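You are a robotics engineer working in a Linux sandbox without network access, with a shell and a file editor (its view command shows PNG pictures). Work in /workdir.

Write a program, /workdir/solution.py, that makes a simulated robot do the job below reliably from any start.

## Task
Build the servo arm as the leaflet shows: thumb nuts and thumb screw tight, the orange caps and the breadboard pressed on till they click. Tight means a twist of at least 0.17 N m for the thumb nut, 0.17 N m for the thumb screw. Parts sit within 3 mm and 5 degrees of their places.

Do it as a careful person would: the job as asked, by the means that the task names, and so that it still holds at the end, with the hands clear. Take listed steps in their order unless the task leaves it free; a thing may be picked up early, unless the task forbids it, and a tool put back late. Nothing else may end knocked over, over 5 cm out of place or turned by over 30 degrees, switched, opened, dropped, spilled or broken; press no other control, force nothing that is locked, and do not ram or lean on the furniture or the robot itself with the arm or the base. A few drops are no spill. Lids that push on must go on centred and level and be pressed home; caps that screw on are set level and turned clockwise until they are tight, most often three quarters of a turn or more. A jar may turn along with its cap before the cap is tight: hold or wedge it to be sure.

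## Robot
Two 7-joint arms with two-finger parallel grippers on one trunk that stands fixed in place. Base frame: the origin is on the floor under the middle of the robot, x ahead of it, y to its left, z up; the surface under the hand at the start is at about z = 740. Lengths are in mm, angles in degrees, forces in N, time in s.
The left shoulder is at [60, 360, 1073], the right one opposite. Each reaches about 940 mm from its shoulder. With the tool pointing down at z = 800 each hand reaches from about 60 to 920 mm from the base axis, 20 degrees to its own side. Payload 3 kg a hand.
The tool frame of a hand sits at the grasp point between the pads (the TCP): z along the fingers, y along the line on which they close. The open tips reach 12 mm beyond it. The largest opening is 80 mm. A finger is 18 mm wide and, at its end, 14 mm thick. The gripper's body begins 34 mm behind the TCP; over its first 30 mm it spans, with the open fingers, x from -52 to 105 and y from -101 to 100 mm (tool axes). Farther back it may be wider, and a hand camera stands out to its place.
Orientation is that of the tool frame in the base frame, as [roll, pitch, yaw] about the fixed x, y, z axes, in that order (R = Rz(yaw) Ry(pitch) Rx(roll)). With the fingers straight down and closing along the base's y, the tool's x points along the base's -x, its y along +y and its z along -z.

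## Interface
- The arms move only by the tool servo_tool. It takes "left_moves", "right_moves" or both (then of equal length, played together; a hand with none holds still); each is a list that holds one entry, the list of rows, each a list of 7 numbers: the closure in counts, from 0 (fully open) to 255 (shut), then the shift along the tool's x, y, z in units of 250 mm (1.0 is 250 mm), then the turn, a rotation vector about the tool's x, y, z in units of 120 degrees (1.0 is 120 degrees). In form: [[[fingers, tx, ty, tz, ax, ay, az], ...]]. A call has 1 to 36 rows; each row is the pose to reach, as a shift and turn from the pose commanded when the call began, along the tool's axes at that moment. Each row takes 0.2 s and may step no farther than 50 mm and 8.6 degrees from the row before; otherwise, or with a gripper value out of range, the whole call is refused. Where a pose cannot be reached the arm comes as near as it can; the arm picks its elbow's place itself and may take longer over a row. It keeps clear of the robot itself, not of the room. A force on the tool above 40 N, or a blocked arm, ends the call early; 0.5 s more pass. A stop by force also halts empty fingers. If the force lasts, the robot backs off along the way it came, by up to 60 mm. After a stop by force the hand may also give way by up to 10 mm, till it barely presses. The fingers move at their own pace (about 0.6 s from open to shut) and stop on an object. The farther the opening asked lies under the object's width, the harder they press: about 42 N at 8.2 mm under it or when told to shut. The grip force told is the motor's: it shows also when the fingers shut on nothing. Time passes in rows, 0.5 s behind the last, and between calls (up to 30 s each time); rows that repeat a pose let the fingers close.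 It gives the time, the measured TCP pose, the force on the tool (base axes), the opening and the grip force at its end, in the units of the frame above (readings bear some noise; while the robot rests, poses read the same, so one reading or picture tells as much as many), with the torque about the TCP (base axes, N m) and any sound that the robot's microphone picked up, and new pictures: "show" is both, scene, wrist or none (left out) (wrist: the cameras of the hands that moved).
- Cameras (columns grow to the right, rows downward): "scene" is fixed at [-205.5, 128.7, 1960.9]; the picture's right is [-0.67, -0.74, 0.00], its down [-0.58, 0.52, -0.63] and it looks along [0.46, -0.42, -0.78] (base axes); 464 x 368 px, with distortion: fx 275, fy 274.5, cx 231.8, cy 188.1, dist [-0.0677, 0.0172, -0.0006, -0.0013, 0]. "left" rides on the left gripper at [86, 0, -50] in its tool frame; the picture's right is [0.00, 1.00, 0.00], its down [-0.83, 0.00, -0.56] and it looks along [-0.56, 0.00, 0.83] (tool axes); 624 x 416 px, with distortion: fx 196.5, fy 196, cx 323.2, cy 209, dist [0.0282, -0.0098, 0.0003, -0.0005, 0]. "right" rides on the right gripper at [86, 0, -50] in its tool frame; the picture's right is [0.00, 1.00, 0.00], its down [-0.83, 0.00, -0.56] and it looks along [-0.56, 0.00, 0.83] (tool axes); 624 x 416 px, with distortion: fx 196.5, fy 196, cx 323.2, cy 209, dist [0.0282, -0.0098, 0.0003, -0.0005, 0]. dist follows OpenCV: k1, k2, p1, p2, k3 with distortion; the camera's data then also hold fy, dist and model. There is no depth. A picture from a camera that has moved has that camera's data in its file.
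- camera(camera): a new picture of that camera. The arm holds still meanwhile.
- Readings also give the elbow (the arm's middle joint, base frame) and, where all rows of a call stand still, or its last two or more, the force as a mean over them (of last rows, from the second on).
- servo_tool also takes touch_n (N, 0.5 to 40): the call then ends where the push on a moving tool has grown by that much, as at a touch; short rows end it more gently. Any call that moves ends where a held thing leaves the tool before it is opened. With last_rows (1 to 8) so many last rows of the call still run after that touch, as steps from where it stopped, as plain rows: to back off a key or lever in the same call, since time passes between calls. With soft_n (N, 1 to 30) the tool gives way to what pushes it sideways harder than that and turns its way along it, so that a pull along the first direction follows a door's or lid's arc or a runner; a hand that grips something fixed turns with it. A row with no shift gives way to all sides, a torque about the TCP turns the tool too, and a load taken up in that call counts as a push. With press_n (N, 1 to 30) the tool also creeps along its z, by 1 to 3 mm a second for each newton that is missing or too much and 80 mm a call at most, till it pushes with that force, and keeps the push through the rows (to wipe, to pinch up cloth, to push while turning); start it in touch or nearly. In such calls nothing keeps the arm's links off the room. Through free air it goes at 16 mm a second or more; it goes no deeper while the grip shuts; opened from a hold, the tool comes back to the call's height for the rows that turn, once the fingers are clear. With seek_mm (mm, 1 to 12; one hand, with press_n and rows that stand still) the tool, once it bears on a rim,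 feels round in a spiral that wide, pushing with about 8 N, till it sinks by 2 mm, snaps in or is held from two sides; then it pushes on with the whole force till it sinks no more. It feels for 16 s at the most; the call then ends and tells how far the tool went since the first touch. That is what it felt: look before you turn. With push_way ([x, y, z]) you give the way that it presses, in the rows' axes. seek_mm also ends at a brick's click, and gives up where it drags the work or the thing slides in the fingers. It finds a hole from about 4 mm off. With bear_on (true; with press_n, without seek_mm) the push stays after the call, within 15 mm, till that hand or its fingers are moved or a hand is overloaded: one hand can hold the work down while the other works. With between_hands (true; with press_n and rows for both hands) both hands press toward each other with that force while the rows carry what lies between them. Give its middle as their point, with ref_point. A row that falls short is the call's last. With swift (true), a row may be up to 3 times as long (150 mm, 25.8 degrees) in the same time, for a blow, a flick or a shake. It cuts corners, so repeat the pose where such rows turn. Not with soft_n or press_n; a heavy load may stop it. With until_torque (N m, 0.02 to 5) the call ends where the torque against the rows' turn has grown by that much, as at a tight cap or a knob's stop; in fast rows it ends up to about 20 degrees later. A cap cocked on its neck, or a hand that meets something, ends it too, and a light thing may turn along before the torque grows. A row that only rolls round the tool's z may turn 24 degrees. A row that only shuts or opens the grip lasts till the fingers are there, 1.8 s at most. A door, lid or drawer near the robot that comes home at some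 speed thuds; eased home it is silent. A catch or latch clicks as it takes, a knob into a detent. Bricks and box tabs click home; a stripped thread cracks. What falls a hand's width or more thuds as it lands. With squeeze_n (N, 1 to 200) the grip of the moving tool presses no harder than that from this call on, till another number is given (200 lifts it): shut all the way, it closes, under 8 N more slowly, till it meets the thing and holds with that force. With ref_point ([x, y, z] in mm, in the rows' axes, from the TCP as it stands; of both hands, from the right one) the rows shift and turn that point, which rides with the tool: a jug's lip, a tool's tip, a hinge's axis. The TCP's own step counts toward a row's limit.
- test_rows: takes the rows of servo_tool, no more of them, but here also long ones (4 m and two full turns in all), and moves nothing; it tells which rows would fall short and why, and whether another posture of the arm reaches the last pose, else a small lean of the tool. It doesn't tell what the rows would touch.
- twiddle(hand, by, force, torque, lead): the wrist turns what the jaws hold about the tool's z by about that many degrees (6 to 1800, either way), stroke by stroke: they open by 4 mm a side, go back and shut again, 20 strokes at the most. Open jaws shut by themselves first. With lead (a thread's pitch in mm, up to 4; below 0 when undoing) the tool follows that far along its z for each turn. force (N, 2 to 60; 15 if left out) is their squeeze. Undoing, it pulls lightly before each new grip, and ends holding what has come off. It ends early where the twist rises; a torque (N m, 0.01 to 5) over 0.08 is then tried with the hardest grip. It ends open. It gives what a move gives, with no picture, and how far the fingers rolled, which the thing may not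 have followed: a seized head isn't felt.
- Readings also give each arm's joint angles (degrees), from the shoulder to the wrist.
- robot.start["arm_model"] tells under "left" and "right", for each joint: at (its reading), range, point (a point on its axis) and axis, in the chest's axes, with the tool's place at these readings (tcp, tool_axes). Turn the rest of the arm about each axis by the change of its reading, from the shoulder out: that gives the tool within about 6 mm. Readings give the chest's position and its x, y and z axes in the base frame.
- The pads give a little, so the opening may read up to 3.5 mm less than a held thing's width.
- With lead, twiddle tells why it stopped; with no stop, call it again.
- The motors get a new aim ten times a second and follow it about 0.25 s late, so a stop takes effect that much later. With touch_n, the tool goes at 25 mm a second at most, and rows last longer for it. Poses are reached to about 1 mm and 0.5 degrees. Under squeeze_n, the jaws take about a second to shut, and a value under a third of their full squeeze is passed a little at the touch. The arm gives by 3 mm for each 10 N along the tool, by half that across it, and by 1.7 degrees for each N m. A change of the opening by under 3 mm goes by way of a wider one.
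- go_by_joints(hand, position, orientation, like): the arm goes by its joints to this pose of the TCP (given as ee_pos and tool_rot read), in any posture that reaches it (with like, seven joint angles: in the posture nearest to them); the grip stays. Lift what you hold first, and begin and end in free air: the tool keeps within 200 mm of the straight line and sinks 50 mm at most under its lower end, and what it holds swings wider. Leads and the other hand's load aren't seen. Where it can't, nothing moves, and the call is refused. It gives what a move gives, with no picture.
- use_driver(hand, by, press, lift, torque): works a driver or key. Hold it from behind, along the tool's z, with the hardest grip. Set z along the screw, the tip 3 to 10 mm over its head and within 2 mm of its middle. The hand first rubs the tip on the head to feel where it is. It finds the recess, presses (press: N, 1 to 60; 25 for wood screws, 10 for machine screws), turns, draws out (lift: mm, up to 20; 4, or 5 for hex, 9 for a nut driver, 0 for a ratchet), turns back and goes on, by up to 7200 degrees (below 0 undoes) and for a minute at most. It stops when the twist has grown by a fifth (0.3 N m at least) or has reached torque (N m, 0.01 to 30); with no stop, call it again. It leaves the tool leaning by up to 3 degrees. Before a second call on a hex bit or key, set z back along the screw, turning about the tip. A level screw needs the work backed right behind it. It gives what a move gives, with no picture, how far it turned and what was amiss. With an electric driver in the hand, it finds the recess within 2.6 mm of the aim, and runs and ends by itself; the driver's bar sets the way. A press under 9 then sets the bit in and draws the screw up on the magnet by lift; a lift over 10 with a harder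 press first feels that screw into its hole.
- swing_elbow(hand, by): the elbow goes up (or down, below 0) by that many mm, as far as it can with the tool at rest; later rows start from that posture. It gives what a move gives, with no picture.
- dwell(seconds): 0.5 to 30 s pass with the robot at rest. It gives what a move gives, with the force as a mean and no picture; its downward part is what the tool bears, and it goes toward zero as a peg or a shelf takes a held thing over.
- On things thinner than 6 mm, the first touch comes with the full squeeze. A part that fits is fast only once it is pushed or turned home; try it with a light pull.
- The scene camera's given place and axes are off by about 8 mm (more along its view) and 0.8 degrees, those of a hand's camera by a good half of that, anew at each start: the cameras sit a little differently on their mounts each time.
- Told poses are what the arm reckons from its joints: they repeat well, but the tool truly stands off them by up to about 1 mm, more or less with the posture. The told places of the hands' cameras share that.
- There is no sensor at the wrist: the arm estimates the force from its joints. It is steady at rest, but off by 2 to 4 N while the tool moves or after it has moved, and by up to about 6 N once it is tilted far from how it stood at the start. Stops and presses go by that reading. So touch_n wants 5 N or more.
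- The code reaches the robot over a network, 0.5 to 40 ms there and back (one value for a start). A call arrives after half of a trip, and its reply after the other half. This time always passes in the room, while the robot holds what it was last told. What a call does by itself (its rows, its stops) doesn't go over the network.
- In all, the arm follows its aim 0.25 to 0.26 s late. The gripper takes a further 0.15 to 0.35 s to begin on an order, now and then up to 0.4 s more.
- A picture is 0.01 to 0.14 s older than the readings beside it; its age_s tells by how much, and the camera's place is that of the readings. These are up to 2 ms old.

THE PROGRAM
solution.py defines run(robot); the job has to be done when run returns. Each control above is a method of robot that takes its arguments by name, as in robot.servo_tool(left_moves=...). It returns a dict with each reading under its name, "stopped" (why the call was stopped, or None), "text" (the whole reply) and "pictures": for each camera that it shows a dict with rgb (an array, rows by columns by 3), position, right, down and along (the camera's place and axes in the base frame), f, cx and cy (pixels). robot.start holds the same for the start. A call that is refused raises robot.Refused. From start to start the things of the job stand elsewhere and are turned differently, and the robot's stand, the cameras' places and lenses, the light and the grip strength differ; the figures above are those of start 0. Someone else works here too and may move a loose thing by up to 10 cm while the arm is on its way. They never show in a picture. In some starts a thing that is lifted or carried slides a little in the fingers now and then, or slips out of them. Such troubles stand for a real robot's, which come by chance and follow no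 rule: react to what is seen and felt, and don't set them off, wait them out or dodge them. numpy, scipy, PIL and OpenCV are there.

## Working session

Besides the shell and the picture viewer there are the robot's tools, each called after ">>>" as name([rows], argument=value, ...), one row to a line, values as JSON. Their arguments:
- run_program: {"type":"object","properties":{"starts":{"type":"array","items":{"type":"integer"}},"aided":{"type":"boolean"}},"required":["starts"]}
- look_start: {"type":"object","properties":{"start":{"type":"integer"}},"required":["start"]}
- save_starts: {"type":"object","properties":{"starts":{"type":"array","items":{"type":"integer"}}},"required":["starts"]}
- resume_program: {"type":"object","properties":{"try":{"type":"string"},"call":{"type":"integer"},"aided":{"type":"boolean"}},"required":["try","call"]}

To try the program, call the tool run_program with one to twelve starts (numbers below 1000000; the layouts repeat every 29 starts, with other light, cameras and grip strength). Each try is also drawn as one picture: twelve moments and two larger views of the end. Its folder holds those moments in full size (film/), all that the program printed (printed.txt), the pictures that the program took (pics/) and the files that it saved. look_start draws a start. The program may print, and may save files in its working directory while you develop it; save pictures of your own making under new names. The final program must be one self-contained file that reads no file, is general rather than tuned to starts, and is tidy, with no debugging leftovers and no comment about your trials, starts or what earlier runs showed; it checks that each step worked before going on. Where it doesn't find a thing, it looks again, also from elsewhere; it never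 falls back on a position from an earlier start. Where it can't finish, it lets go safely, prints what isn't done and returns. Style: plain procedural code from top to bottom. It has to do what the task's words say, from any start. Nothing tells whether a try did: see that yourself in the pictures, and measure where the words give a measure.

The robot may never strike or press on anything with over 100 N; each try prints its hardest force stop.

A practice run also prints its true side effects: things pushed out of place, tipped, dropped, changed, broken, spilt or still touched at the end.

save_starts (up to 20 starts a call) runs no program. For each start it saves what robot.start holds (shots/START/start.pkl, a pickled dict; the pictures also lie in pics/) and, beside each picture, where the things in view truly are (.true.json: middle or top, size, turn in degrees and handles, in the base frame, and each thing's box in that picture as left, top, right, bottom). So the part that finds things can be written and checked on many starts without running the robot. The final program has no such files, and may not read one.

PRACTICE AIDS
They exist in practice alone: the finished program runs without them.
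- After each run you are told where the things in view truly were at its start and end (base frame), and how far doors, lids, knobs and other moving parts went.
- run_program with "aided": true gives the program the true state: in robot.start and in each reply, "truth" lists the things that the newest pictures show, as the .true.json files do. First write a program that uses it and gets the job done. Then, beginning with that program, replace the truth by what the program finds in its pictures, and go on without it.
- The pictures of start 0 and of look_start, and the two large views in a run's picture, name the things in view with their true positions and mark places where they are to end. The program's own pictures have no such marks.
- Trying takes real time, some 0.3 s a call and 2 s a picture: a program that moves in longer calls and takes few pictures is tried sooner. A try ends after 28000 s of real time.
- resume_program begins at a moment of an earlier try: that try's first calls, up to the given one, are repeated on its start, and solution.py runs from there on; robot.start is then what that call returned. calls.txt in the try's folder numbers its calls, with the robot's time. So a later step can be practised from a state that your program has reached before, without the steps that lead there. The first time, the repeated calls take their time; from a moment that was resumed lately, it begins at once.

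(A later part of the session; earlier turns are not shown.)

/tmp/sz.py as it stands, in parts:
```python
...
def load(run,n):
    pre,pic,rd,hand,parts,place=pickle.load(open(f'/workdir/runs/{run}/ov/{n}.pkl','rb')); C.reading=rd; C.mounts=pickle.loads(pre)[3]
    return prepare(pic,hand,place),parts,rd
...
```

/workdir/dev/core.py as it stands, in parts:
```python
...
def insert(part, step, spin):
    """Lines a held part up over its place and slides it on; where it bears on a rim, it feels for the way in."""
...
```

```bash
cd /workdir; cat > dev/tr.py <<'EOF'
import sys,glob,os; sys.path.insert(0,'/workdir/dev')
from dv import *
run=sys.argv[1]; lo,hi=int(sys.argv[2]),int(sys.argv[3]); names=sys.argv[4:]
for n in sorted(int(os.path.basename(f)[:-4]) for f in glob.glob(f'/workdir/runs/{run}/ov/*.pkl')):
    if lo<=n<=hi:
        pre,pic,rd,hand,parts,place=pickle.load(open(f'/workdir/runs/{run}/ov/{n}.pkl','rb'))
        h=[p['kind'] for p in parts if p['state']=='held']
        print(n,hand[0],h,' | '.join(f"{k} {t['centre'][0]:.0f},{t['centre'][1]:.0f},{t['centre'][2]:.0f} y{t['yaw']:.0f}"+(f" t{t['tilt']}" if t['tilt'] else '') for k in names for t in rd.get('truth') or [] if k in t['name']))
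EOF
python dev/tr.py 023_start1 495 650 right left 'claw servo' boom; echo;  python dev/tr.py 023_start2 565 700 right left 'claw servo' boom; echo; python dev/tr.py 023_start4 500 640 right left 'claw servo' boom; awk '/=== claw servo/,/=== left claw/' runs/023_start1/log.txt | grep -E 'touch|let_go|LOOK|seek|!' | cut -c1-200
```

```text
496 r ['claw servo'] right 768,-274,756 y-90 | left 829,-274,756 y-90 | claw servo 763,-109,839 y-90 | boom 769,-78,826 y-90
502 r [] right 768,-274,756 y-90 | left 829,-274,756 y-90 | claw servo 762,-109,815 y-91 | boom 768,-78,826 y-91
505 r [] right 768,-274,756 y-90 | left 829,-274,756 y-90 | boom 768,-78,826 y-91
516 r ['right claw finger'] right 757,-165,879 y-90 t3 | left 829,-274,756 y-90 | boom 768,-78,826 y-91
518 r ['right claw finger'] right 756,-165,857 y-90 t2 | left 829,-274,756 y-90 | boom 768,-78,826 y-91
526 r ['right claw finger'] right 757,-165,856 y-91 t2 | left 829,-274,756 y-90 | boom 768,-78,826 y-90
533 r [] right 753,-165,830 y-95 | left 829,-274,756 y-90 | claw servo 763,-109,815 y-90 | boom 769,-78,826 y-90
536 r [] right 753,-165,830 y-95 | left 829,-274,756 y-90 | boom 769,-78,826 y-90
543 r ['left claw finger'] right 753,-165,830 y-95 | left 781,-166,878 y-90 t1 | claw servo 763,-109,815 y-90 | boom 769,-78,826 y-90
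545 r ['left claw finger'] right 753,-165,830 y-95 | left 780,-165,857 y-90 t1 | boom 769,-78,826 y-90
551 r [] right 754,-165,830 y-95 | left 781,-165,830 y-90 | claw servo 763,-109,815 y-90 | boom 769,-78,826 y-90
554 r [] right 754,-165,830 y-95 | left 781,-165,830 y-90 | boom 769,-78,826 y-90
561 r ['cover'] right 754,-165,830 y-95 | left 781,-165,830 y-90 | claw servo 763,-109,815 y-90 | boom 769,-78,826 y-90
563 r ['cover'] right 754,-165,830 y-95 | left 781,-165,830 y-90 | boom 769,-78,826 y-90
573 r [] right 754,-165,830 y-95 | left 781,-166,830 y-90 | claw servo 763,-109,815 y-90 | boom 769,-78,826 y-90
576 r [] right 754,-165,830 y-95 | left 781,-166,830 y-90 | claw servo 763,-109,815 y-90 | boom 769,-78,826 y-90
586 r ['cap'] right 754,-165,830 y-95 | left 781,-166,830 y-90 | claw servo 763,-109,815 y-90 | boom 769,-78,826 y-90
588 r ['cap'] right 754,-165,830 y-95 | left 781,-166,830 y-90 | claw servo 763,-109,815 y-90 | boom 769,-78,826 y-90
596 r [] right 751,-165,830 y-96 | left 784,-165,830 y-82 | claw servo 761,-109,815 y-91 | boom 768,-78,826 y-91
599 r [] right 751,-165,830 y-96 | left 784,-165,830 y-82 | boom 768,-78,826 y-91
606 r ['cap'] right 751,-165,830 y-96 | left 784,-165,830 y-82 | claw servo 761,-109,815 y-91 | boom 768,-78,826 y-91
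608 r ['cap'] right 751,-165,830 y-96 | left 784,-165,830 y-82 | claw servo 761,-109,815 y-91 | boom 768,-78,826 y-91
618 r ['cap'] right 751,-165,830 y-96 | left 784,-165,830 y-82 | claw servo 761,-109,815 y-91 | boom 768,-78,826 y-91
628 r ['cap'] right 751,-165,830 y-96 | left 784,-165,830 y-82 | claw servo 761,-109,815 y-91 | boom 768,-78,826 y-91
634 r ['cap'] right 751,-165,830 y-95 | left 785,-165,830 y-81 | claw servo 761,-109,815 y-91 | boom 768,-78,826 y-91
644 r [] right 752,-164,830 y-95 | left 784,-164,830 y-82 | claw servo 762,-108,815 y-91 | boom 768,-78,826 y-91
649 l [] right 752,-164,830 y-95 | left 784,-164,830 y-82 | claw servo 762,-108,815 y-91 | boom 768,-78,826 y-91

565 r ['claw servo'] right 767,-272,756 y-90 | left 828,-272,756 y-90 | claw servo 764,-112,840 y-91 | boom 771,-81,826 y-90
571 r [] right 767,-272,756 y-90 | left 828,-272,756 y-90 | claw servo 765,-112,815 y-91 | boom 771,-81,826 y-90
574 r [] right 767,-272,756 y-90 | left 828,-272,756 y-90 | claw servo 765,-112,815 y-91 | boom 771,-81,826 y-90
583 r ['right claw finger'] right 758,-168,879 y-90 t1 | left 828,-272,756 y-90 | claw servo 765,-112,815 y-91 | boom 771,-81,826 y-90
585 r ['right claw finger'] right 758,-168,857 y-90 t1 | left 828,-272,756 y-90 | claw servo 765,-112,815 y-91 | boom 771,-81,826 y-90
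591 r [] right 757,-168,830 y-91 | left 828,-272,756 y-90 | claw servo 765,-112,815 y-91 | boom 771,-81,826 y-90
594 r [] right 757,-168,830 y-91 | left 828,-272,756 y-90 | claw servo 765,-112,815 y-91 | boom 771,-81,826 y-90
602 r ['left claw finger'] right 757,-168,830 y-91 | left 782,-170,879 y-91 | claw servo 765,-112,815 y-91 | boom 771,-81,826 y-90
604 r ['left claw finger'] right 757,-168,830 y-91 | left 781,-169,857 y-91 | claw servo 765,-112,815 y-91 | boom 771,-81,826 y-90
613 r [] right 756,-169,830 y-94 | left 780,-169,830 y-94 | claw servo 765,-112,815 y-91 | boom 771,-82,826 y-91
616 r [] right 756,-169,830 y-94 | claw servo 765,-112,815 y-91 | boom 771,-82,826 y-91
623 r ['cover'] right 756,-169,830 y-94 | left 780,-169,830 y-94 | claw servo 765,-112,815 y-91 | boom 771,-82,826 y-91
625 r ['cover'] right 756,-169,830 y-94 | left 780,-169,830 y-94 | claw servo 765,-112,815 y-91 | boom 771,-82,826 y-91
635 r [] right 756,-168,830 y-94 | left 781,-169,830 y-94 | claw servo 765,-112,815 y-91 | boom 771,-81,826 y-91
638 r [] right 756,-168,830 y-94 | claw servo 765,-112,815 y-91 | boom 771,-81,826 y-91
648 r ['cap'] right 756,-168,830 y-94 | left 781,-169,830 y-94 | claw servo 765,-112,815 y-91 | boom 771,-81,826 y-91
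650 r ['cap'] right 756,-168,830 y-94 | left 781,-169,830 y-94 | claw servo 765,-112,815 y-91 | boom 771,-81,826 y-91
658 r ['cap'] right 756,-169,830 y-94 | left 780,-169,830 y-94 | claw servo 765,-112,815 y-91 | boom 771,-82,826 y-91
668 r [] right 754,-168,830 y-94 | left 779,-169,830 y-94 | claw servo 763,-112,815 y-92 | boom 770,-82,826 y-91
671 r [] right 754,-168,830 y-94 | claw servo 763,-112,815 y-92 | boom 770,-82,826 y-91
682 r ['cap'] right 754,-168,830 y-94 | left 779,-169,830 y-94 | claw servo 763,-112,815 y-92 | boom 770,-82,826 y-91
684 r ['cap'] right 754,-168,830 y-94 | left 779,-169,830 y-94 | claw servo 763,-112,815 y-92 | boom 770,-82,826 y-91
694 r ['cap'] right 753,-168,830 y-95 | left 777,-169,830 y-95 | claw servo 762,-112,815 y-92 | boom 769,-82,826 y-92

501 r ['claw servo'] right 766,-263,756 y-90 | left 827,-263,756 y-90 | claw servo 761,-110,839 y-91 t1 | boom 768,-80,826 y-91
507 r [] right 766,-263,756 y-90 | left 827,-263,756 y-90 | claw servo 762,-111,815 y-91 | boom 768,-80,826 y-91
510 r [] right 766,-263,756 y-90 | left 827,-263,756 y-90 | claw servo 762,-111,815 y-91 | boom 768,-80,826 y-91
519 r ['right claw finger'] right 754,-167,879 y-90 t2 | left 827,-263,756 y-90 | claw servo 762,-111,815 y-91 | boom 768,-80,826 y-91
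521 r ['right claw finger'] right 754,-167,856 y-91 t1 | left 827,-263,756 y-90 | claw servo 762,-111,815 y-91 | boom 768,-80,826 y-91
531 r [] right 755,-167,830 y-89 | left 827,-263,756 y-90 | claw servo 762,-110,815 y-91 | boom 768,-80,826 y-91
534 r [] right 755,-167,830 y-89 | left 827,-263,756 y-90 | claw servo 762,-110,815 y-91 | boom 768,-80,826 y-91
541 r ['left claw finger'] right 755,-167,830 y-89 | left 779,-167,879 y-91 | claw servo 762,-110,815 y-91 | boom 768,-80,826 y-91
543 r ['left claw finger'] right 755,-167,830 y-89 | left 779,-167,856 y-90 | claw servo 762,-110,815 y-91 | boom 768,-80,826 y-91
552 r [] right 752,-167,830 y-94 | left 779,-167,830 y-90 | claw servo 761,-111,815 y-91 | boom 767,-80,826 y-91
555 r [] right 752,-167,830 y-94 | left 779,-167,830 y-90 | claw servo 761,-111,815 y-91 | boom 767,-80,826 y-91
566 r ['cover'] right 752,-167,830 y-94 | left 779,-167,830 y-90 | claw servo 761,-111,815 y-91 | boom 767,-80,826 y-91
568 r ['cover'] right 752,-167,830 y-94 | left 779,-167,830 y-90 | claw servo 761,-111,815 y-91 | boom 767,-80,826 y-91
574 r [] right 752,-167,830 y-94 | left 779,-167,830 y-90 | claw servo 761,-110,815 y-91 | boom 768,-80,826 y-91
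577 r [] right 752,-167,830 y-94 | left 779,-167,830 y-90 | claw servo 761,-110,815 y-91 | boom 768,-80,826 y-91
588 r ['cap'] right 752,-167,830 y-94 | left 779,-167,830 y-90 | claw servo 761,-110,815 y-91 | boom 768,-80,826 y-91
590 r ['cap'] right 752,-167,830 y-94 | left 779,-167,830 y-90 | claw servo 761,-110,815 y-91 | boom 768,-80,826 y-91
596 r ['cap'] right 751,-168,830 y-94 | left 778,-168,830 y-90 | claw servo 760,-112,815 y-91 | boom 767,-81,826 y-90
606 r ['cap'] right 751,-168,830 y-94 | left 778,-168,830 y-91 | claw servo 760,-112,815 y-91 | boom 767,-81,826 y-91
614 r [] right 752,-168,830 y-94 | left 779,-168,830 y-90 | claw servo 760,-112,815 y-90 | boom 767,-81,826 y-90
617 r [] right 752,-168,830 y-94 | left 779,-168,830 y-90 | claw servo 760,-112,815 y-90 | boom 767,-81,826 y-90
624 r ['cap'] right 752,-168,830 y-94 | left 779,-168,830 y-90 | claw servo 760,-112,815 y-90 | boom 767,-81,826 y-90
626 r ['cap'] right 752,-168,830 y-94 | left 779,-168,830 y-90 | claw servo 760,-112,815 y-90 | boom 767,-81,826 y-90
636 r ['cap'] right 752,-168,830 y-94 | left 779,-168,830 y-90 | claw servo 760,-112,815 y-91 | boom 767,-81,826 y-91
  LOOK 505 dz0.23 mat748.2 base:89; SUB right claw finger 0.57 d[0.4 -0.1 -0.0]; T-right[0.2 1.0 -0.8]-0 1.8s
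  507 move      r n6 [764.5 -268.5 770.2] y79 e[0.4 -1.0 0.3] 0.4 F[0.0 0.5 -0.6] Tz-0.24 w14.3/0.0 t816 1.8s {'touch_n': 10}
  LOOK 516 dz-0.09 mat748.1 SUB base 0.71 d[-0.3 -0.2 -0.0]; boom:78; HELD right claw finger 0.70 d[-0.0 -0.2 1.3] r[-0.3 -0.0 0.3]; T-base[-1.1 0.3 -0.7]1; T-right[-0.5 0.6 -0.9]0 tilt3 2.5s
  LOOK 518 dz0.11 mat748.2 SUB base 0.75 d[-0.0 0.4 -0.0]; boom:79; HELD right claw finger 0.76 d[-0.0 -0.0 0.0] r[-0.1 -0.1 0.1]; T-base[-0.6 0.3 -0.6]1; T-right[0.7 0.4 -0.5]-0 tilt2 2.4s
  LOOK 526 dz-0.08 mat748.1 SUB base 0.76 d[0.0 -0.2 -0.1]; boom:79; HELD right claw finger 0.77 d[-0.0 -0.0 -0.0] r[0.0 -0.0 0.1]; T-base[-0.9 0.3 -0.7]0; T-right[-0.4 0.7 -0.5]0 tilt2 1.9s
  530 move      r n4 [752.1 -159.2 839.1] y78 e[0.1 0.0 2.8] 0.1 F[-0.7 -1.4 5.9] Tz-0.25 w7.8/33.6 t840 4.2s {'touch_n': 10}
  531 let_go    r n3 [752.2 -159.2 841.9] y78 e[-0.1 0.1 0.2] 0.1 F[-1.3 -0.1 1.0] Tz-0.22 w13.6/0.1 t842 4.9s 
  LOOK 533 dz0.17 mat748.3 SUB base 0.65 d[0.3 0.0 -0.0]; boom:69; SUB right claw finger 0.30 d[0.2 -0.1 -0.0]; claw :39; T-base[-0.9 -0.0 -0.5]0; T-right[2.9 0.4 -0.6]4 1.9s
  LOOK 536 dz0.20 mat748.5 base:74; SUB left claw finger 0.63 d[0.2 0.6 0.1]; T-left [-0.4 1.0 -0.5]-0 1.6s
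  538 move      r n5 [832.4 -268.5 770.5] y101 e[-0.1 -0.0 0.1] 0.2 F[-0.6 1.2 0.4] Tz0.02 w14.3/0.1 t851 1.4s {'touch_n': 10}
  LOOK 543 dz-0.01 mat748.5 SUB base 0.78 d[-0.6 -0.4 0.1]; boom:77; right:14; HELD left claw finger 0.60 d[0.4 -0.1 0.2] r[-0.2 -0.4 -0.1]; T-base[-0.8 0.4 -0.3]1; T-left [-0.5 1.0 -0.6]-0 tilt1 2.5s
  LOOK 545 dz0.01 mat748.5 SUB base 0.76 d[0.2 -0.3 0.1]; boom:70; right:20; HELD left claw finger 0.74 d[0.1 -0.1 0.1] r[-0.2 0.0 -0.0]; T-base[-1.1 0.1 -0.3]1; T-left [-0.5 1.1 -0.6]-0 tilt1 2.3s
  548 move      r n4 [784.5 -160.5 839.5] y100 e[0.2 -0.4 1.7] 0.2 F[-1.0 -0.9 4.0] Tz-0.02 w7.8/33.5 t864 5.4s {'touch_n': 10}
  549 let_go    r n3 [784.7 -160.9 841.2] y101 e[0.3 0.1 -2.0] 0.0 F[-0.8 -1.2 -0.6] Tz-0.07 w13.6/0.1 t865 3.6s 
  LOOK 551 dz0.08 mat748.6 SUB base 0.80 d[-0.0 0.2 -0.1]; boom:70; right:19; SUB left claw finger 0.50 d[0.1 -0.0 -0.1]; ?cover:37; claw :43; T-base[-0.9 0.1 -0.2]1; T-left [-0.8 0.3 -0.4]-0 2.2s
```

```bash
cd /workdir; awk '/=== glide/,/SEARCH/' runs/023_start2/log.txt | tail -7 | cut -c1-180; echo; grep -h -A1 '=== survey' runs/023_start[1-4]/log.txt | cut -c1-700; echo; awk '/=== survey/,/=== base/' runs/023_start3/log.txt | cut -c1-170; grep REL runs/023_start3/log.txt | tail -1 | cut -c1-100; echo; grep -ho 'LOOK [0-9]*\|HELD [^;]*\|T-[a-z ]*\[[^;]*tilt[0-9]*' runs/023_start[1-4]/log.txt | python -c "
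import sys,re
last=''
for l in sys.stdin:
    l=l.strip()
    if l.startswith('LOOK'): last=l
    elif l.startswith('HELD'):
        v=[float(x) for x in re.findall(r'-?\d+\.\d+',l)]
        if max(map(abs,v[1:4]))>1.2 or max(map(abs,v[4:7]))>2 or v[0]<.45: print(last,l)
    elif int(l.split('tilt')[1])>3: print(last,l)
"
```

```text
  204 pick      l n1 [691.4 58.9 771.8] y-91 e[-0.3 -0.1 -0.0] 0.3 F[1.1 0.6 0.0] Tz0.10 w44.1/0.0 t333 0.9s 
  205 pick      l n1 [691.4 58.9 771.9] y-91 e[0.9 0.2 -0.5] 0.4 F[0.9 1.3 -0.5] Tz0.01 w44.1/0.0 t334 0.8s 
  206 pick      l n1 [691.8 59.0 771.7] y-90 e[0.3 -0.1 0.4] 0.4 F[-0.1 1.7 -0.3] Tz0.01 w44.1/0.0 t334 0.8s 
  207 pick      l n1 [691.7 58.9 772.0] y-90 e[-1.0 -0.2 0.1] 0.3 F[-0.7 1.3 -0.6] Tz0.07 w44.1/0.0 t335 0.6s 
  208 pick      l n4 [690.7 58.7 772.1] y-90 e[0.1 -0.1 0.1] 0.4 F[1.1 0.3 -0.2] Tz-0.05 w34.7/37.2 t337 2.5s 
    ! 209 servo_tool stopped in row 4 (left hand): the held thing left the tool; the commanded pose is now the measured one
  SEARCH mount 209 missing ['mount']

=== survey call 28 t 39 real 117
  SURVEY T-base[-0.5 -0.5 -0.3]-0 T-boom[-0.6 -0.1 -0.1]-0 T-clamp[-0.7 -0.5 -0.3]0 T-mount[-0.6 -0.5 0.2]-0 T-count[0.6 -0.4 0.2]0 T-count[0.5 -0.5 0.2]0 T-pan s[-0.3 -0.5 -0.3]0 T-right[0.1 1.1 -0.3]-0 T-left [-1.0 1.2 -0.3]-0 T-cover[-0.8 -0.6 -0.3]0 T-horn[-0.6 -0.6 0.2]-0 T-claw [-0.7 -0.1 -0.2]0 T-thumb[3.2 55.6 -0.3]0 T-thumb[-0.8 -0.5 -0.3]0 T-glide[0.5 -0.4 0.2]0 T-sleev[0.4 -0.3 -0.3]0 T-sleev[0.4 -0.4 -0.3]0
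--
=== survey call 56 t 113 real 201
  SURVEY T-base[0.1 1.1 -0.1]-0 T-boom[0.6 1.1 0.1]-0 T-clamp[0.5 0.4 -0.1]-0 T-mount[0.2 0.4 0.4]-0 T-count[0.5 1.0 0.4]0 T-count[0.1 1.4 0.4]0 T-right[0.9 1.6 -0.1]-0 T-left [0.1 1.4 -0.1]-0 T-cover[0.7 0.2 -0.1]-0 T-horn[0.2 0.7 0.4]-1 T-claw [0.1 0.7 0.0]-0 T-thumb[4.5 56.9 -0.1]0 T-thumb[0.2 0.8 -0.1]0 T-glide[0.5 1.3 0.4]0 T-sleev[-0.0 0.6 -0.1]0 T-sleev[-0.3 0.9 -0.1]0 T-pan s[0.0 0.6 -0.1]-0
--
=== survey call 28 t 40 real 117
  SURVEY T-base[0.1 0.5 -1.0]-0 T-boom[-0.2 0.6 -0.7]-0 T-clamp[-0.4 -0.1 -1.0]-0 T-mount[0.3 -0.1 -0.5]-0 T-count[0.2 0.4 -0.5]0 T-count[0.0 0.7 -0.5]0 T-pan s[0.1 -0.1 -1.0]-0 T-right[0.8 1.0 -1.0]-1 T-left [0.1 0.8 -1.0]-0 T-cover[-0.3 -0.4 -1.0]-1 T-horn[0.1 -0.0 -0.5]-0 T-claw [0.2 0.2 -0.8]-0 T-thumb[4.5 56.4 -1.0]0 T-thumb[0.3 0.3 -1.0]0 T-glide[0.4 0.8 -0.5]0 T-sleev[0.1 0.1 -0.9]0 T-sleev[-0.2 0.5 -0.9]0
--
=== survey call 28 t 39 real 119
  SURVEY T-base[0.0 0.7 -0.3]0 T-boom[-0.2 0.3 -0.0]0 T-clamp[-0.0 0.2 -0.3]0 T-mount[-0.5 0.1 0.2]0 T-count[0.4 -0.0 0.2]0 T-count[0.1 0.6 0.2]0 T-pan s[-0.7 0.1 -0.3]0 T-right[0.7 1.1 -0.3]-0 T-left [-0.1 1.4 -0.3]0 T-cover[-0.1 0.0 -0.3]0 T-horn[-0.5 -0.3 0.2]-0 T-claw [-0.6 0.5 -0.1]0 T-thumb[-0.8 -0.1 -0.3]0 T-thumb[3.0 56.1 -0.3]0 T-glide[0.0 0.7 0.2]0 T-sleev[-0.2 0.0 -0.3]0 T-sleev[-0.3 0.4 -0.3]0

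=== survey call 28 t 40 real 117
  SURVEY T-base[0.1 0.5 -1.0]-0 T-boom[-0.2 0.6 -0.7]-0 T-clamp[-0.4 -0.1 -1.0]-0 T-mount[0.3 -0.1 -0.5]-0 T-count[0.2 0.4 -0.5]0 T-count[0.0 0.7 -0.5]0 T-pan s[0.1 -0.1 
  29 move      r n2 [794.0 -32.5 836.7] y30 e[-0.2 0.2 -0.3] 0.2 F[-1.0 0.1 0.8] Tz0.06 w80.2/0.1 t71 21.9s 
  LOOK 30 dz-0.16 mat747.9 SUB base 0.82 d[0.9 0.5 -0.1]; T-base[0.7 -0.4 -1.1]-0 2.5s
  31 move      r n5 [794.6 -33.4 813.6] y30 e[0.4 0.0 0.4] 0.3 F[-1.6 -1.1 1.6] Tz0.08 w14.4/0.1 t74 1.6s 
  32 move      r n6 [794.6 -33.4 788.6] y30 e[-0.7 -0.1 -0.0] 0.3 F[-1.7 0.4 1.1] Tz0.11 w14.4/0.0 t75 1.6s {'touch_n': 10}
  33 move      r n2 [794.6 -33.4 785.6] y30 e[0.6 0.0 0.2] 0.3 F[-1.6 -1.6 1.1] Tz0.28 w14.4/0.1 t76 1.0s 
  34 pick      r n1 [794.7 -33.4 785.7] y30 e[0.4 0.1 -0.4] 0.5 F[0.6 0.4 0.8] Tz0.13 w14.4/0.0 t77 1.2s 
  35 pick      r n1 [794.7 -33.4 785.5] y30 e[0.4 0.2 0.3] 0.3 F[-1.1 -0.3 1.7] Tz-0.01 w14.4/0.1 t78 0.7s 
  36 pick      r n1 [794.7 -33.3 785.7] y30 e[-0.7 0.5 0.0] 0.1 F[-1.0 -0.4 2.1] Tz0.17 w14.4/0.0 t79 1.3s 
  37 pick      r n1 [794.4 -33.2 785.7] y30 e[0.0 -0.7 0.0] 0.1 F[-0.2 0.0 1.7] Tz0.07 w14.4/0.0 t80 0.9s 
  38 pick      r n4 [794.4 -33.9 785.7] y30 e[-0.2 0.3 -0.1] 0.0 F[-1.8 1.3 0.9] Tz0.11 w5.3/40.2 t81 2.7s 
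  39 move      r n4 [772.5 -42.1 785.8] y30 e[0.1 -0.3 -0.2] 0.1 F[-0.5 1.0 1.9] Tz-0.08 w5.3/40.0 t82 3.6s 
  40 let_go    r n3 [772.6 -42.4 785.6] y30 e[0.0 0.0 0.0] 0.0 F[-0.9 0.7 1.3] Tz-0.05 w14.4/0.0 t84 2.0s 
  41 move      r n6 [772.6 -42.4 825.6] y30 e[0.1 0.4 -1.0] 0.0 F[-0.2 -1.1 1.6] Tz0.08 w14.4/0.1 t86 1.5s 
  LOOK 42 dz0.08 mat748.0 SUB base 0.77 d[0.4 0.1 -1.2]; T-base[0.0 -0.3 -0.9]-0 2.0s
=== base call 42 t 86 real 161
  REL base [772.8 -20.2 748.3] -91.5 counte [-125.4 0.6 29.0 -0.0]; counte [-125.0 -0.5 9.0 -0.0]; g

LOOK 516 HELD right claw finger 0.70 d[-0.0 -0.2 1.3] r[-0.3 -0.0 0.3]
LOOK 586 HELD cap 0.67 d[2.9 0.0 -0.3] r[0.1 -9.6 0.0]
LOOK 606 HELD cap 0.52 d[5.5 -0.0 -1.5] r[-0.0 -17.4 0.0]
LOOK 628 HELD cap 0.61 d[-2.4 0.0 1.5] r[0.1 6.8 0.0]
LOOK 648 HELD cap 0.73 d[5.3 0.0 -2.0] r[0.0 -17.4 0.0]
LOOK 682 HELD cap 0.65 d[5.2 0.0 -2.2] r[0.1 -17.5 0.0]
LOOK 120 HELD sleeve 0.78 d[-0.1 0.0 1.5] r[0.0 0.4 -0.0]
LOOK 588 HELD cap 0.56 d[5.5 0.0 -1.5] r[0.1 -18.5 0.0]
LOOK 590 HELD cap 0.70 d[-2.7 -0.0 1.3] r[0.0 8.0 0.0]
LOOK 626 HELD cap 0.66 d[5.4 0.0 -2.3] r[0.0 -18.3 0.0]
LOOK 646 HELD cap 0.68 d[1.2 0.0 -0.2] r[0.1 -3.7 0.0]
```

```bash
cd /workdir/dev; wc -l src/*; cat src/10_head.py src/20_kit.py src/25_move.py
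```

```text
   70 src/10_head.py
  197 src/20_kit.py
  126 src/25_move.py
  170 src/30_see.py
  212 src/40_find.py
   74 src/50_look.py
  119 src/60_plan.py
  211 src/70_work.py
 1179 total
"""Builds the servo arm from the kit on the mat, in the order of its leaflet.

Lengths are in mm and angles in degrees; a pose is a 4 x 4 matrix. A part's frame lies in the
middle of its underside, with x along its length. A hand's frame is its tool frame turned over:
z points away from the finger tips, y is the line on which they close, the camera is on the -x side.
Pixels are complex numbers (column + 1j * row). Parts are found and measured by fitting the edges
of their models to the pictures of the hand cameras.
"""
import itertools
import re

import cv2
import numpy as np
from numpy.linalg import inv, norm
from scipy.spatial import KDTree
from scipy.spatial.transform import Rotation


class Trouble(Exception):
    """The job cannot go on."""


class Dropped(Exception):
    """A part has left the fingers."""


# ------------------------------------------------------------------ poses

def pose(x=0, y=0, z=0, yaw=0, pitch=0, roll=0):
    matrix = np.eye(4)
    matrix[:3, :3] = Rotation.from_euler('xyz', [roll, pitch, yaw], degrees=True).as_matrix()
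    matrix[:3, 3] = x, y, z
    return matrix


def nudge(vector):
    """The pose given by a shift and a rotation vector."""
    matrix = pose(*vector[:3])
    matrix[:3, :3] = Rotation.from_rotvec(vector[3:], degrees=True).as_matrix()
    return matrix


def as_vector(matrix):
    return np.r_[matrix[:3, 3], Rotation.from_matrix(matrix[:3, :3]).as_rotvec(degrees=True)]


def carry(matrix, points):
    return points @ matrix[:3, :3].T + matrix[:3, 3]


def raised(matrix, by):
    return pose(z=by) @ matrix


def yaw_of(matrix):
    return np.degrees(np.arctan2(matrix[1, 0], matrix[0, 0]))


def wrap(angle, period=360):
    return (angle + period / 2) % period - period / 2


def grid(*axes):
    return np.array(list(itertools.product(*axes)), float)


def span(half, step):
    count = int(round(half / step))
    return np.arange(-count, count + 1) * step


# ------------------------------------------------------------------ the kit

def ring(radius, x=0, y=0):
    angles = np.arange(28) * np.pi / 14
    return np.c_[x + radius * np.cos(angles), y + radius * np.sin(angles)]


def oblong(length, width, x=0, y=0, back=0, front=0):
    """A rectangle whose corners at -x and +x are rounded by `back` and `front`."""
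    corners = []
    for k, (sx, sy, radius) in enumerate(((1, 1, front), (-1, 1, back), (-1, -1, back), (1, -1, front))):
        angles = np.radians(90 * k + np.linspace(0, 90, 7 if radius else 1))
        corners.append(np.c_[x + sx * (length / 2 - radius) + radius * np.cos(angles),
                             y + sy * (width / 2 - radius) + radius * np.sin(angles)])
    return np.vstack(corners)


def gear(teeth, root, tip, x, y, phase=0):
    corners = []
    for k, (radius, side) in itertools.product(range(teeth), ((root, -1), (tip, -0.6), (tip, 0.6), (root, 1))):
        angle = np.radians(phase + k * 360 / teeth) + side / radius
        corners.append((x + radius * np.cos(angle), y + radius * np.sin(angle)))
    return np.array(corners)


def prism(outline, low, high, shows='', holes=()):
    """An upright solid. `shows` names its edges that a camera sees: top, bottom, sides."""
    outline = np.array(outline, float)
    hull = cv2.convexHull(outline.astype(np.float32))[:, 0].astype(float)
    normals = (np.roll(hull, -1, 0) - hull)[:, ::-1] * [1, -1]
    normals /= norm(normals, axis=1, keepdims=True)
    faces = np.vstack([np.c_[normals, np.zeros(len(hull)), -(normals * hull).sum(1)],
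                       [0, 0, 1, -high], [0, 0, -1, low]])
    return dict(outline=outline, low=low, high=high, shows=shows, holes=holes, faces=faces)


def pin(radius, x, y, low, high):
    """A round pin with a chamfered tip."""
    return [prism(ring(radius, x, y), low, high - 1, 's'), prism(ring(radius - 1.05, x, y), high - 1, high, 't')]


def plate(thickness):
    return [prism(oblong(108, 36, back=5, front=5), 0, thickness, 'tb',
                  [ring(3.5, 42), ring(3.5, -42), oblong(41, 21)])]


def claw_finger(side):
    arm = [(-21.7, -7.65), (9.65, -10.8), (30.1, 3.95), (45.4, 7.3), (45.45, 11.85), (26.95, 11.95), (7.5, 0.4),
           (-21.7, 6.35)]
    tab = [(-17.5, -4.8), (1.7, -8.3), (1.7, 0.45), (-17.5, 4.25)]
    return [prism(gear(20, 10.76, 13.04, -34.4, 1.15 * side, -4.5 * side), 0, 6, 't', [ring(3.3, -34.4, 1.15 * side)]),
            prism((np.array(arm) * [1, side])[::side], 0, 6, 't'),
            prism((np.array(tab) * [1, side])[::side], 6, 14, 't')]


SHAPES = {
    'base': [prism(oblong(329.6, 103.9, back=6, front=40), 0, 8.85, 'tb'), *pin(5, -125, 0, 9, 58),
             *pin(3, -62, 0, 9, 53), *pin(3, 22, 0, 9, 53), prism(ring(4, 112), 9, 25, 's')],
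    'boom': [prism(oblong(173.2, 43.9, back=7.5, front=3), 0, 5, 'tb',
                   [ring(2.6, -68.5), oblong(24, 13, 31, -6)]
                   + [ring(2.5, x - 68.5, y) for x, y in grid((-8, 8), (-8, 8))]
                   + [ring(1.55, x, y) for x, y in grid(np.arange(-40.5, 8, 16), (-14, 14))]),
             prism(oblong(6, 42, 83.5), 5, 12.4, 'tbs'),
             prism(ring(4.65, 53.5, 12), 5, 12, 't'), *pin(3, 53.5, 12, 12, 30.5),
             prism(ring(4.65, 53.5, -12), 5, 12, 't'), *pin(3, 53.5, -12, 12, 30.5)],
    'clamp': plate(8),
    'mount': plate(5),
    'counterweight': [prism(ring(27.35), 1, 19.1, 'tbs'), prism(ring(26), 19.1, 20, '', [ring(6.4)])],
    'breadboard': [prism(oblong(46.9, 34.9), 9.1, 16.8, 'tbs'), prism(oblong(46.9, 34.9), 0, 9.1),
                   prism(oblong(19.5, 7, -7.7), 16.8, 19.8, 't'), prism(ring(3.3, 15, 9), 16.8, 29, 'ts')],
    'pan servo': [prism(oblong(39.5, 19.7), 0, 35.7, 'tbs'),
                  prism(oblong(54, 18), 26, 28.4, 't', [ring(1.9, x, y) for x, y in grid((-24, 24), (-5, 5))]),
                  prism(oblong(8, 8, 10), 36.7, 44, 'ts', [ring(2.1, 10)])],
    'right claw finger': claw_finger(1),
    'left claw finger': claw_finger(-1),
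    'cover': [prism(oblong(24, 46, back=5, front=5), 0, 4, 'tb', [ring(3.5, 0, 12), ring(3.5, 0, -12)])],
    'horn': [prism(ring(16), 7.3, 11.7, 'tbs', [ring(2.7)]), prism(ring(7), 0, 7.3),
             *(prism(ring(1.1, x, y), 11.7, 17, 'ts') for x, y in grid((-8, 8), (-8, 8)))],
    'claw servo': [prism(oblong(22.5, 11.8), 0, 21.7, 'tbs'), prism(oblong(32, 11.4), 16.4, 18.4, 't'),
                   prism(gear(10, 4.5, 6.5, 5.5, 0), 22.7, 29.5, 't'), prism(ring(1.95, 5.5), 29.5, 30.3, 't')],
    'thumb screw': [prism(ring(12.3), 21, 31, 'tbs'), prism(ring(2), 0, 21)],
    'thumb nut': [prism(ring(12.25), 5, 14, 'tbs', [ring(3.1)]), prism(ring(7), 0, 5)],
    'glide post': [prism(ring(8), 0, 52, 'tbs'), prism(ring(7), 52, 53)],
    'cap': [prism(ring(7), 0, 10.5, 'tbs'), prism(ring(5.5), 10.5, 12)],
    'sleeve': [prism(ring(7.8), 0.2, 23.85, 'tbs', [ring(3.4)])],
}


def walk(outline, step):
    """Evenly spaced points of an outline, and its direction there."""
    corners = np.vstack([outline, outline[:1]])
    sides = np.diff(corners, axis=0)
    run = np.r_[0, np.cumsum(norm(sides, axis=1))]
    count = max(8, int(run[-1] / step))
    at = (np.arange(count) + 0.5) * run[-1] / count
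    k = np.searchsorted(run, at) - 1
    ways = sides[k] / np.diff(run)[k, None]
    return corners[k] + ways * (at - run[k])[:, None], ways


def edge_table(shape):
    """Rows of point, direction, the normals of the two faces that meet there, and the prism's number."""
    rows = []
    for k, solid in enumerate(shape):
        low, high, shows = solid['low'], solid['high'], solid['shows']
        loops = [(hole, high, 1) for hole in solid['holes']]
        loops += [(solid['outline'], z, up) for letter, z, up in (('t', high, 1), ('b', low, -1)) if letter in shows]
        for outline, z, up in loops:
            for (x, y), (dx, dy) in zip(*walk(outline, 1.3)):
                rows.append([x, y, z, dx, dy, 0, dy, -dx, 0, 0, 0, up, k])
        if 's' in shows:
            sides = np.roll(solid['outline'], -1, 0) - solid['outline']
            for (x, y), (ax, ay), (bx, by) in zip(solid['outline'], np.roll(sides, 1, 0), sides):
                for z in np.arange(low + 0.9, high, 1.8):
                    rows.append([x, y, z, 0, 0, 1, ay, -ax, 0, by, -bx, 0, k])
    return np.array(rows)


def top_points(shape):
    """Points all over a shape's upper faces: what a hand from above could meet."""
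    points = []
    for solid in shape:
        inner = grid(span(170, 8), span(56, 8), [solid['high']])
        inside = (inner @ solid['faces'][:-2, :3].T + solid['faces'][:-2, 3]).max(1) < 0
        rim = walk(solid['outline'], 3)[0]
        points += [inner[inside], np.c_[rim, np.full(len(rim), solid['high'])]]
    return np.vstack(points)


def hand_shape(width):
    """What of a hand stands in its camera's view."""
    fingers = [prism(oblong(20, thick, 0, side * (width + thick) / 2), low, high)
               for side in (-1, 1) for thick, low, high in ((15, -10, 7), (28, 7, 34))]
    return fingers + [prism(oblong(48, 206), 31, 90)]


EDGES = {kind: edge_table(shape) for kind, shape in SHAPES.items()}
TOPS = {kind: top_points(shape) for kind, shape in SHAPES.items()}

# The edges of an open finger's pad that stand out in its camera's view, in the hand's frame.
PAD_EDGES = np.array([[(8.8, 41, 5.9), (8.8, 48.4, 5.9)], [(8.8, 48.4, 6), (-8.8, 48.4, 6)],
                      [(-8.8, 49.4, 6), (-8.8, 49.4, -9)], [(-8.8, 49, -9.1), (-8.8, 41, -9.1)]])
# Turns that leave a part as it was; 0 stands for any.
SYMMETRY = {'mount': 180, 'clamp': 180, 'cover': 180, 'horn': 90, 'counterweight': 0, 'thumb screw': 0,
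            'thumb nut': 0, 'glide post': 0, 'cap': 0, 'sleeve': 0}
# Parts that come on rests or in a holder, and how far that lifts them.
PROPPED = {'mount': 8, 'clamp': 8, 'boom': 8, 'cover': 8, 'thumb screw': 2}

# Grasps, as x, y and height of the finger tips on the part, the hand's turn on it (None: any), and the width.
GRASPS = {
    'base': (22, 0, 25, None, 6),
    'counterweight': (0, 0, 9, None, 56),
    'sleeve': (0, 0, 10, None, 16),
    'glide post': (0, 0, 32, None, 16),
    'mount': (0, 0, 1.6, 0, 36),
    'pan servo': (0, 0, 27.2, 0, 19.7),
    'clamp': (0, 0, 2, 0, 36),
    'thumb nut': (0, 0, 5, None, 24.5),
    'horn': (0, 0, 4, None, 32),
    'boom': (-15, 0, -3, 0, 44),
    'thumb screw': (0, 0, 23, None, 24.6),
    'claw servo': (-7.5, 0, 17.4, 0, 11.8),
    'right claw finger': (-5.5, -2.6, 7, -10.7, 8.7),
    'left claw finger': (-5.5, 2.6, 7, 10.7, 8.7),
    'cover': (0, 0, 0.7, 0, 46),
    'cap': (0, 0, 5.5, None, 14),
    'breadboard': (0, 0, 5, 0, 35),
}
# The leaflet: each part, the part that guides it, its place on that one, and how far it slides down to get there.
STEPS = [dict(zip(('kind', 'host', 'place', 'slide'), row)) for row in (
    ('counterweight', 'base', (-125, 0, 9), 49),
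    ('counterweight', 'base', (-125, 0, 29), 29),
    ('sleeve', 'base', (-62, 0, 9), 44),
    ('sleeve', 'base', (22, 0, 9), 44),
    ('glide post', 'base', (112, 0, 9), 19),
    ('mount', 'base', (-20, 0, 33), 20),
    ('pan servo', 'mount', (0, 0, -21), 26),
    ('clamp', 'base', (-20, 0, 38), 15),
    ('thumb nut', 'base', (-62, 0, 46), 7),
    ('thumb nut', 'base', (22, 0, 46), 7),
    ('horn', 'pan servo', (10, 0, 38.3), 5.7),
    ('boom', 'horn', (68.5, 0, 11.7), 5.3),
    ('thumb screw', 'boom', (-68.5, 0, -16), 21),
    ('claw servo', 'boom', (31, -6, -11.4), 16.4),
    ('right claw finger', 'boom', (87.9, -13.15, 12), 18.5),
    ('left claw finger', 'boom', (87.9, 13.15, 12), 18.5),
    ('cover', 'boom', (53.5, 0, 18), 12.5),
    ('cap', 'boom', (53.5, -12, 22), 8.5),
    ('cap', 'boom', (53.5, 12, 22), 8.5),
    ('breadboard', 'base', (-125, 0, 49), 9),
)]

# Threaded parts, and how far above its place each meets its thread.
SCREWED = {'thumb nut': 6, 'thumb screw': 9.5}
PITCH = 1
PRESSED = ('cap', 'breadboard')

# ------------------------------------------------------------------ the robot

HANDS = ('left', 'right')
SIDE = {'left': 1, 'right': -1}
FLIP = np.diag([-1.0, 1, -1, 1])
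TIP = 12

robot = None
reading = None                     # the robot's latest reply
closure = {'left': 0, 'right': 0}  # what each gripper was last told
mounts = {}                        # each camera's pose on its hand
parts = []                         # each with its kind, pose and state: loose, held or built
built = {}                         # the part of each kind that went on last
sounds = []                        # what the microphone has picked up
mat = {}                           # the mat's height, the outline of the kit on it, and the rests


def hand_pose(hand):
    roll, pitch, yaw = reading[hand + '_tool_rot']
    return pose(*reading[hand + '_ee_pos'], yaw, pitch, roll) @ FLIP


def shoulder_to_wrist(hand, place):
    return place[:3, 3] + 207 * place[:3, 2] - (60, 360 * SIDE[hand], 1073)


def wrist_turn(hand, place):
    """How far the last joint stands from the middle of its range."""
    x, y, _ = shoulder_to_wrist(hand, place)
    return wrap(yaw_of(place) - np.degrees(np.arctan2(y, x)) + 45 * SIDE[hand])


def reach_to_spare(hand, place):
    wrist = shoulder_to_wrist(hand, place)
    along = wrist @ place[:3, 2]
    return 719 - np.hypot(along, np.sqrt(wrist @ wrist - along ** 2) - 88)


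def servo(hand, places, **options):
    """Takes a hand through a list of poses, one row each."""
    global reading
    back = inv(hand_pose(hand) @ FLIP)
    rows = [[closure[hand], *(as_vector(back @ place @ FLIP) / np.repeat([250, 120], 3)).tolist()] for place in places]
    reading = robot.servo_tool(**{hand + '_moves': [rows]}, **options)
    sounds.extend(re.findall(r'\w+', ' '.join(re.findall(r'heard: (.*)', reading['text']))))
    load = held_by(hand)
    if load and closure[hand] == 255 and reading[hand + '_gripper_width'] < 0.5 * GRASPS[load['kind']][4]:
        forget(load)
        raise Dropped
    return not reading['stopped']


def move(hand, target, step=40, rest=0, **options):
    """Moves a hand straight to a pose, `step` mm a row, turning the way that its wrist can."""
    start = hand_pose(hand)
    turn = wrap(yaw_of(target) - yaw_of(start))
    turn += 360 * round((wrist_turn(hand, target) - wrist_turn(hand, start) - turn) / 360)
    first, last = (as_vector(pose(yaw=-yaw_of(place)) @ place) for place in (start, target))
    lean = last[3:] - first[3:]
    shift = target[:3, 3] - start[:3, 3]
    count = int(max(norm(shift) / step, np.hypot(turn, norm(lean)) / 8)) + 1
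    places = [pose(*start[:3, 3] + share * shift, yaw_of(start) + share * turn)
              @ nudge(np.r_[0, 0, 0, first[3:] + share * lean]) for share in np.arange(1, count + 1) / count]
    places += [target] * rest
    return all(servo(hand, places[k:k + 20], **options) for k in range(0, len(places), 20))


def settle(hand, target, within=0.35):
    """Moves to a pose and works off what the joints' friction leaves."""
    move(hand, target, step=10, rest=1)
    for _ in range(4):
        error = as_vector(inv(hand_pose(hand)) @ target)
        if norm(error[:2]) < within and abs(error[2]) < 0.8 and norm(error[3:]) < 0.6:
            break
        servo(hand, [hand_pose(hand) @ nudge(0.7 * error)])


def counts(width):
    return round(255 * (1 - width / 80))


def set_fingers(hand, width):
    closure[hand] = counts(width)
    servo(hand, [hand_pose(hand)] * 3)


def held_by(hand):
    return next((part for part in parts if part['state'] == 'held' and part['hand'] == hand), None)


def forget(part):
    parts[:] = [other for other in parts if other is not part]


def loose(kind):
    return [part for part in parts if part['kind'] == kind and part['state'] == 'loose']


def standing_points(things):
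    return np.vstack([carry(part['pose'], TOPS[part['kind']]) for part in things if part['state'] != 'held']
                     + [mat['rests']])


def travel(hand, target):
    """Goes to a pose over the top of everything on the mat."""
    load = held_by(hand)
    hang = max(TIP, -load['grip'][2, 3]) if load else TIP
    start = hand_pose(hand)
    height = max(standing_points(parts)[:, 2].max() + hang + 14, start[2, 3] - 40, target[2, 3])
    if height > start[2, 3] + 2:
        move(hand, raised(start, height - start[2, 3]), step=20)
    move(hand, raised(target, height - target[2, 3]), step=30 if load else 45)
    if height > target[2, 3] + 2:
        move(hand, target, step=20)


def park(hand):
    """Takes a hand up and to its own side, out of the other's way."""
    if SIDE[hand] * hand_pose(hand)[1, 3] < 400 or hand_pose(hand)[2, 3] < mat['height'] + 150:
        travel(hand, pose(560, 430 * SIDE[hand], mat['height'] + 190))


def take_over(hand):
    park(HANDS[hand == 'left'])
```

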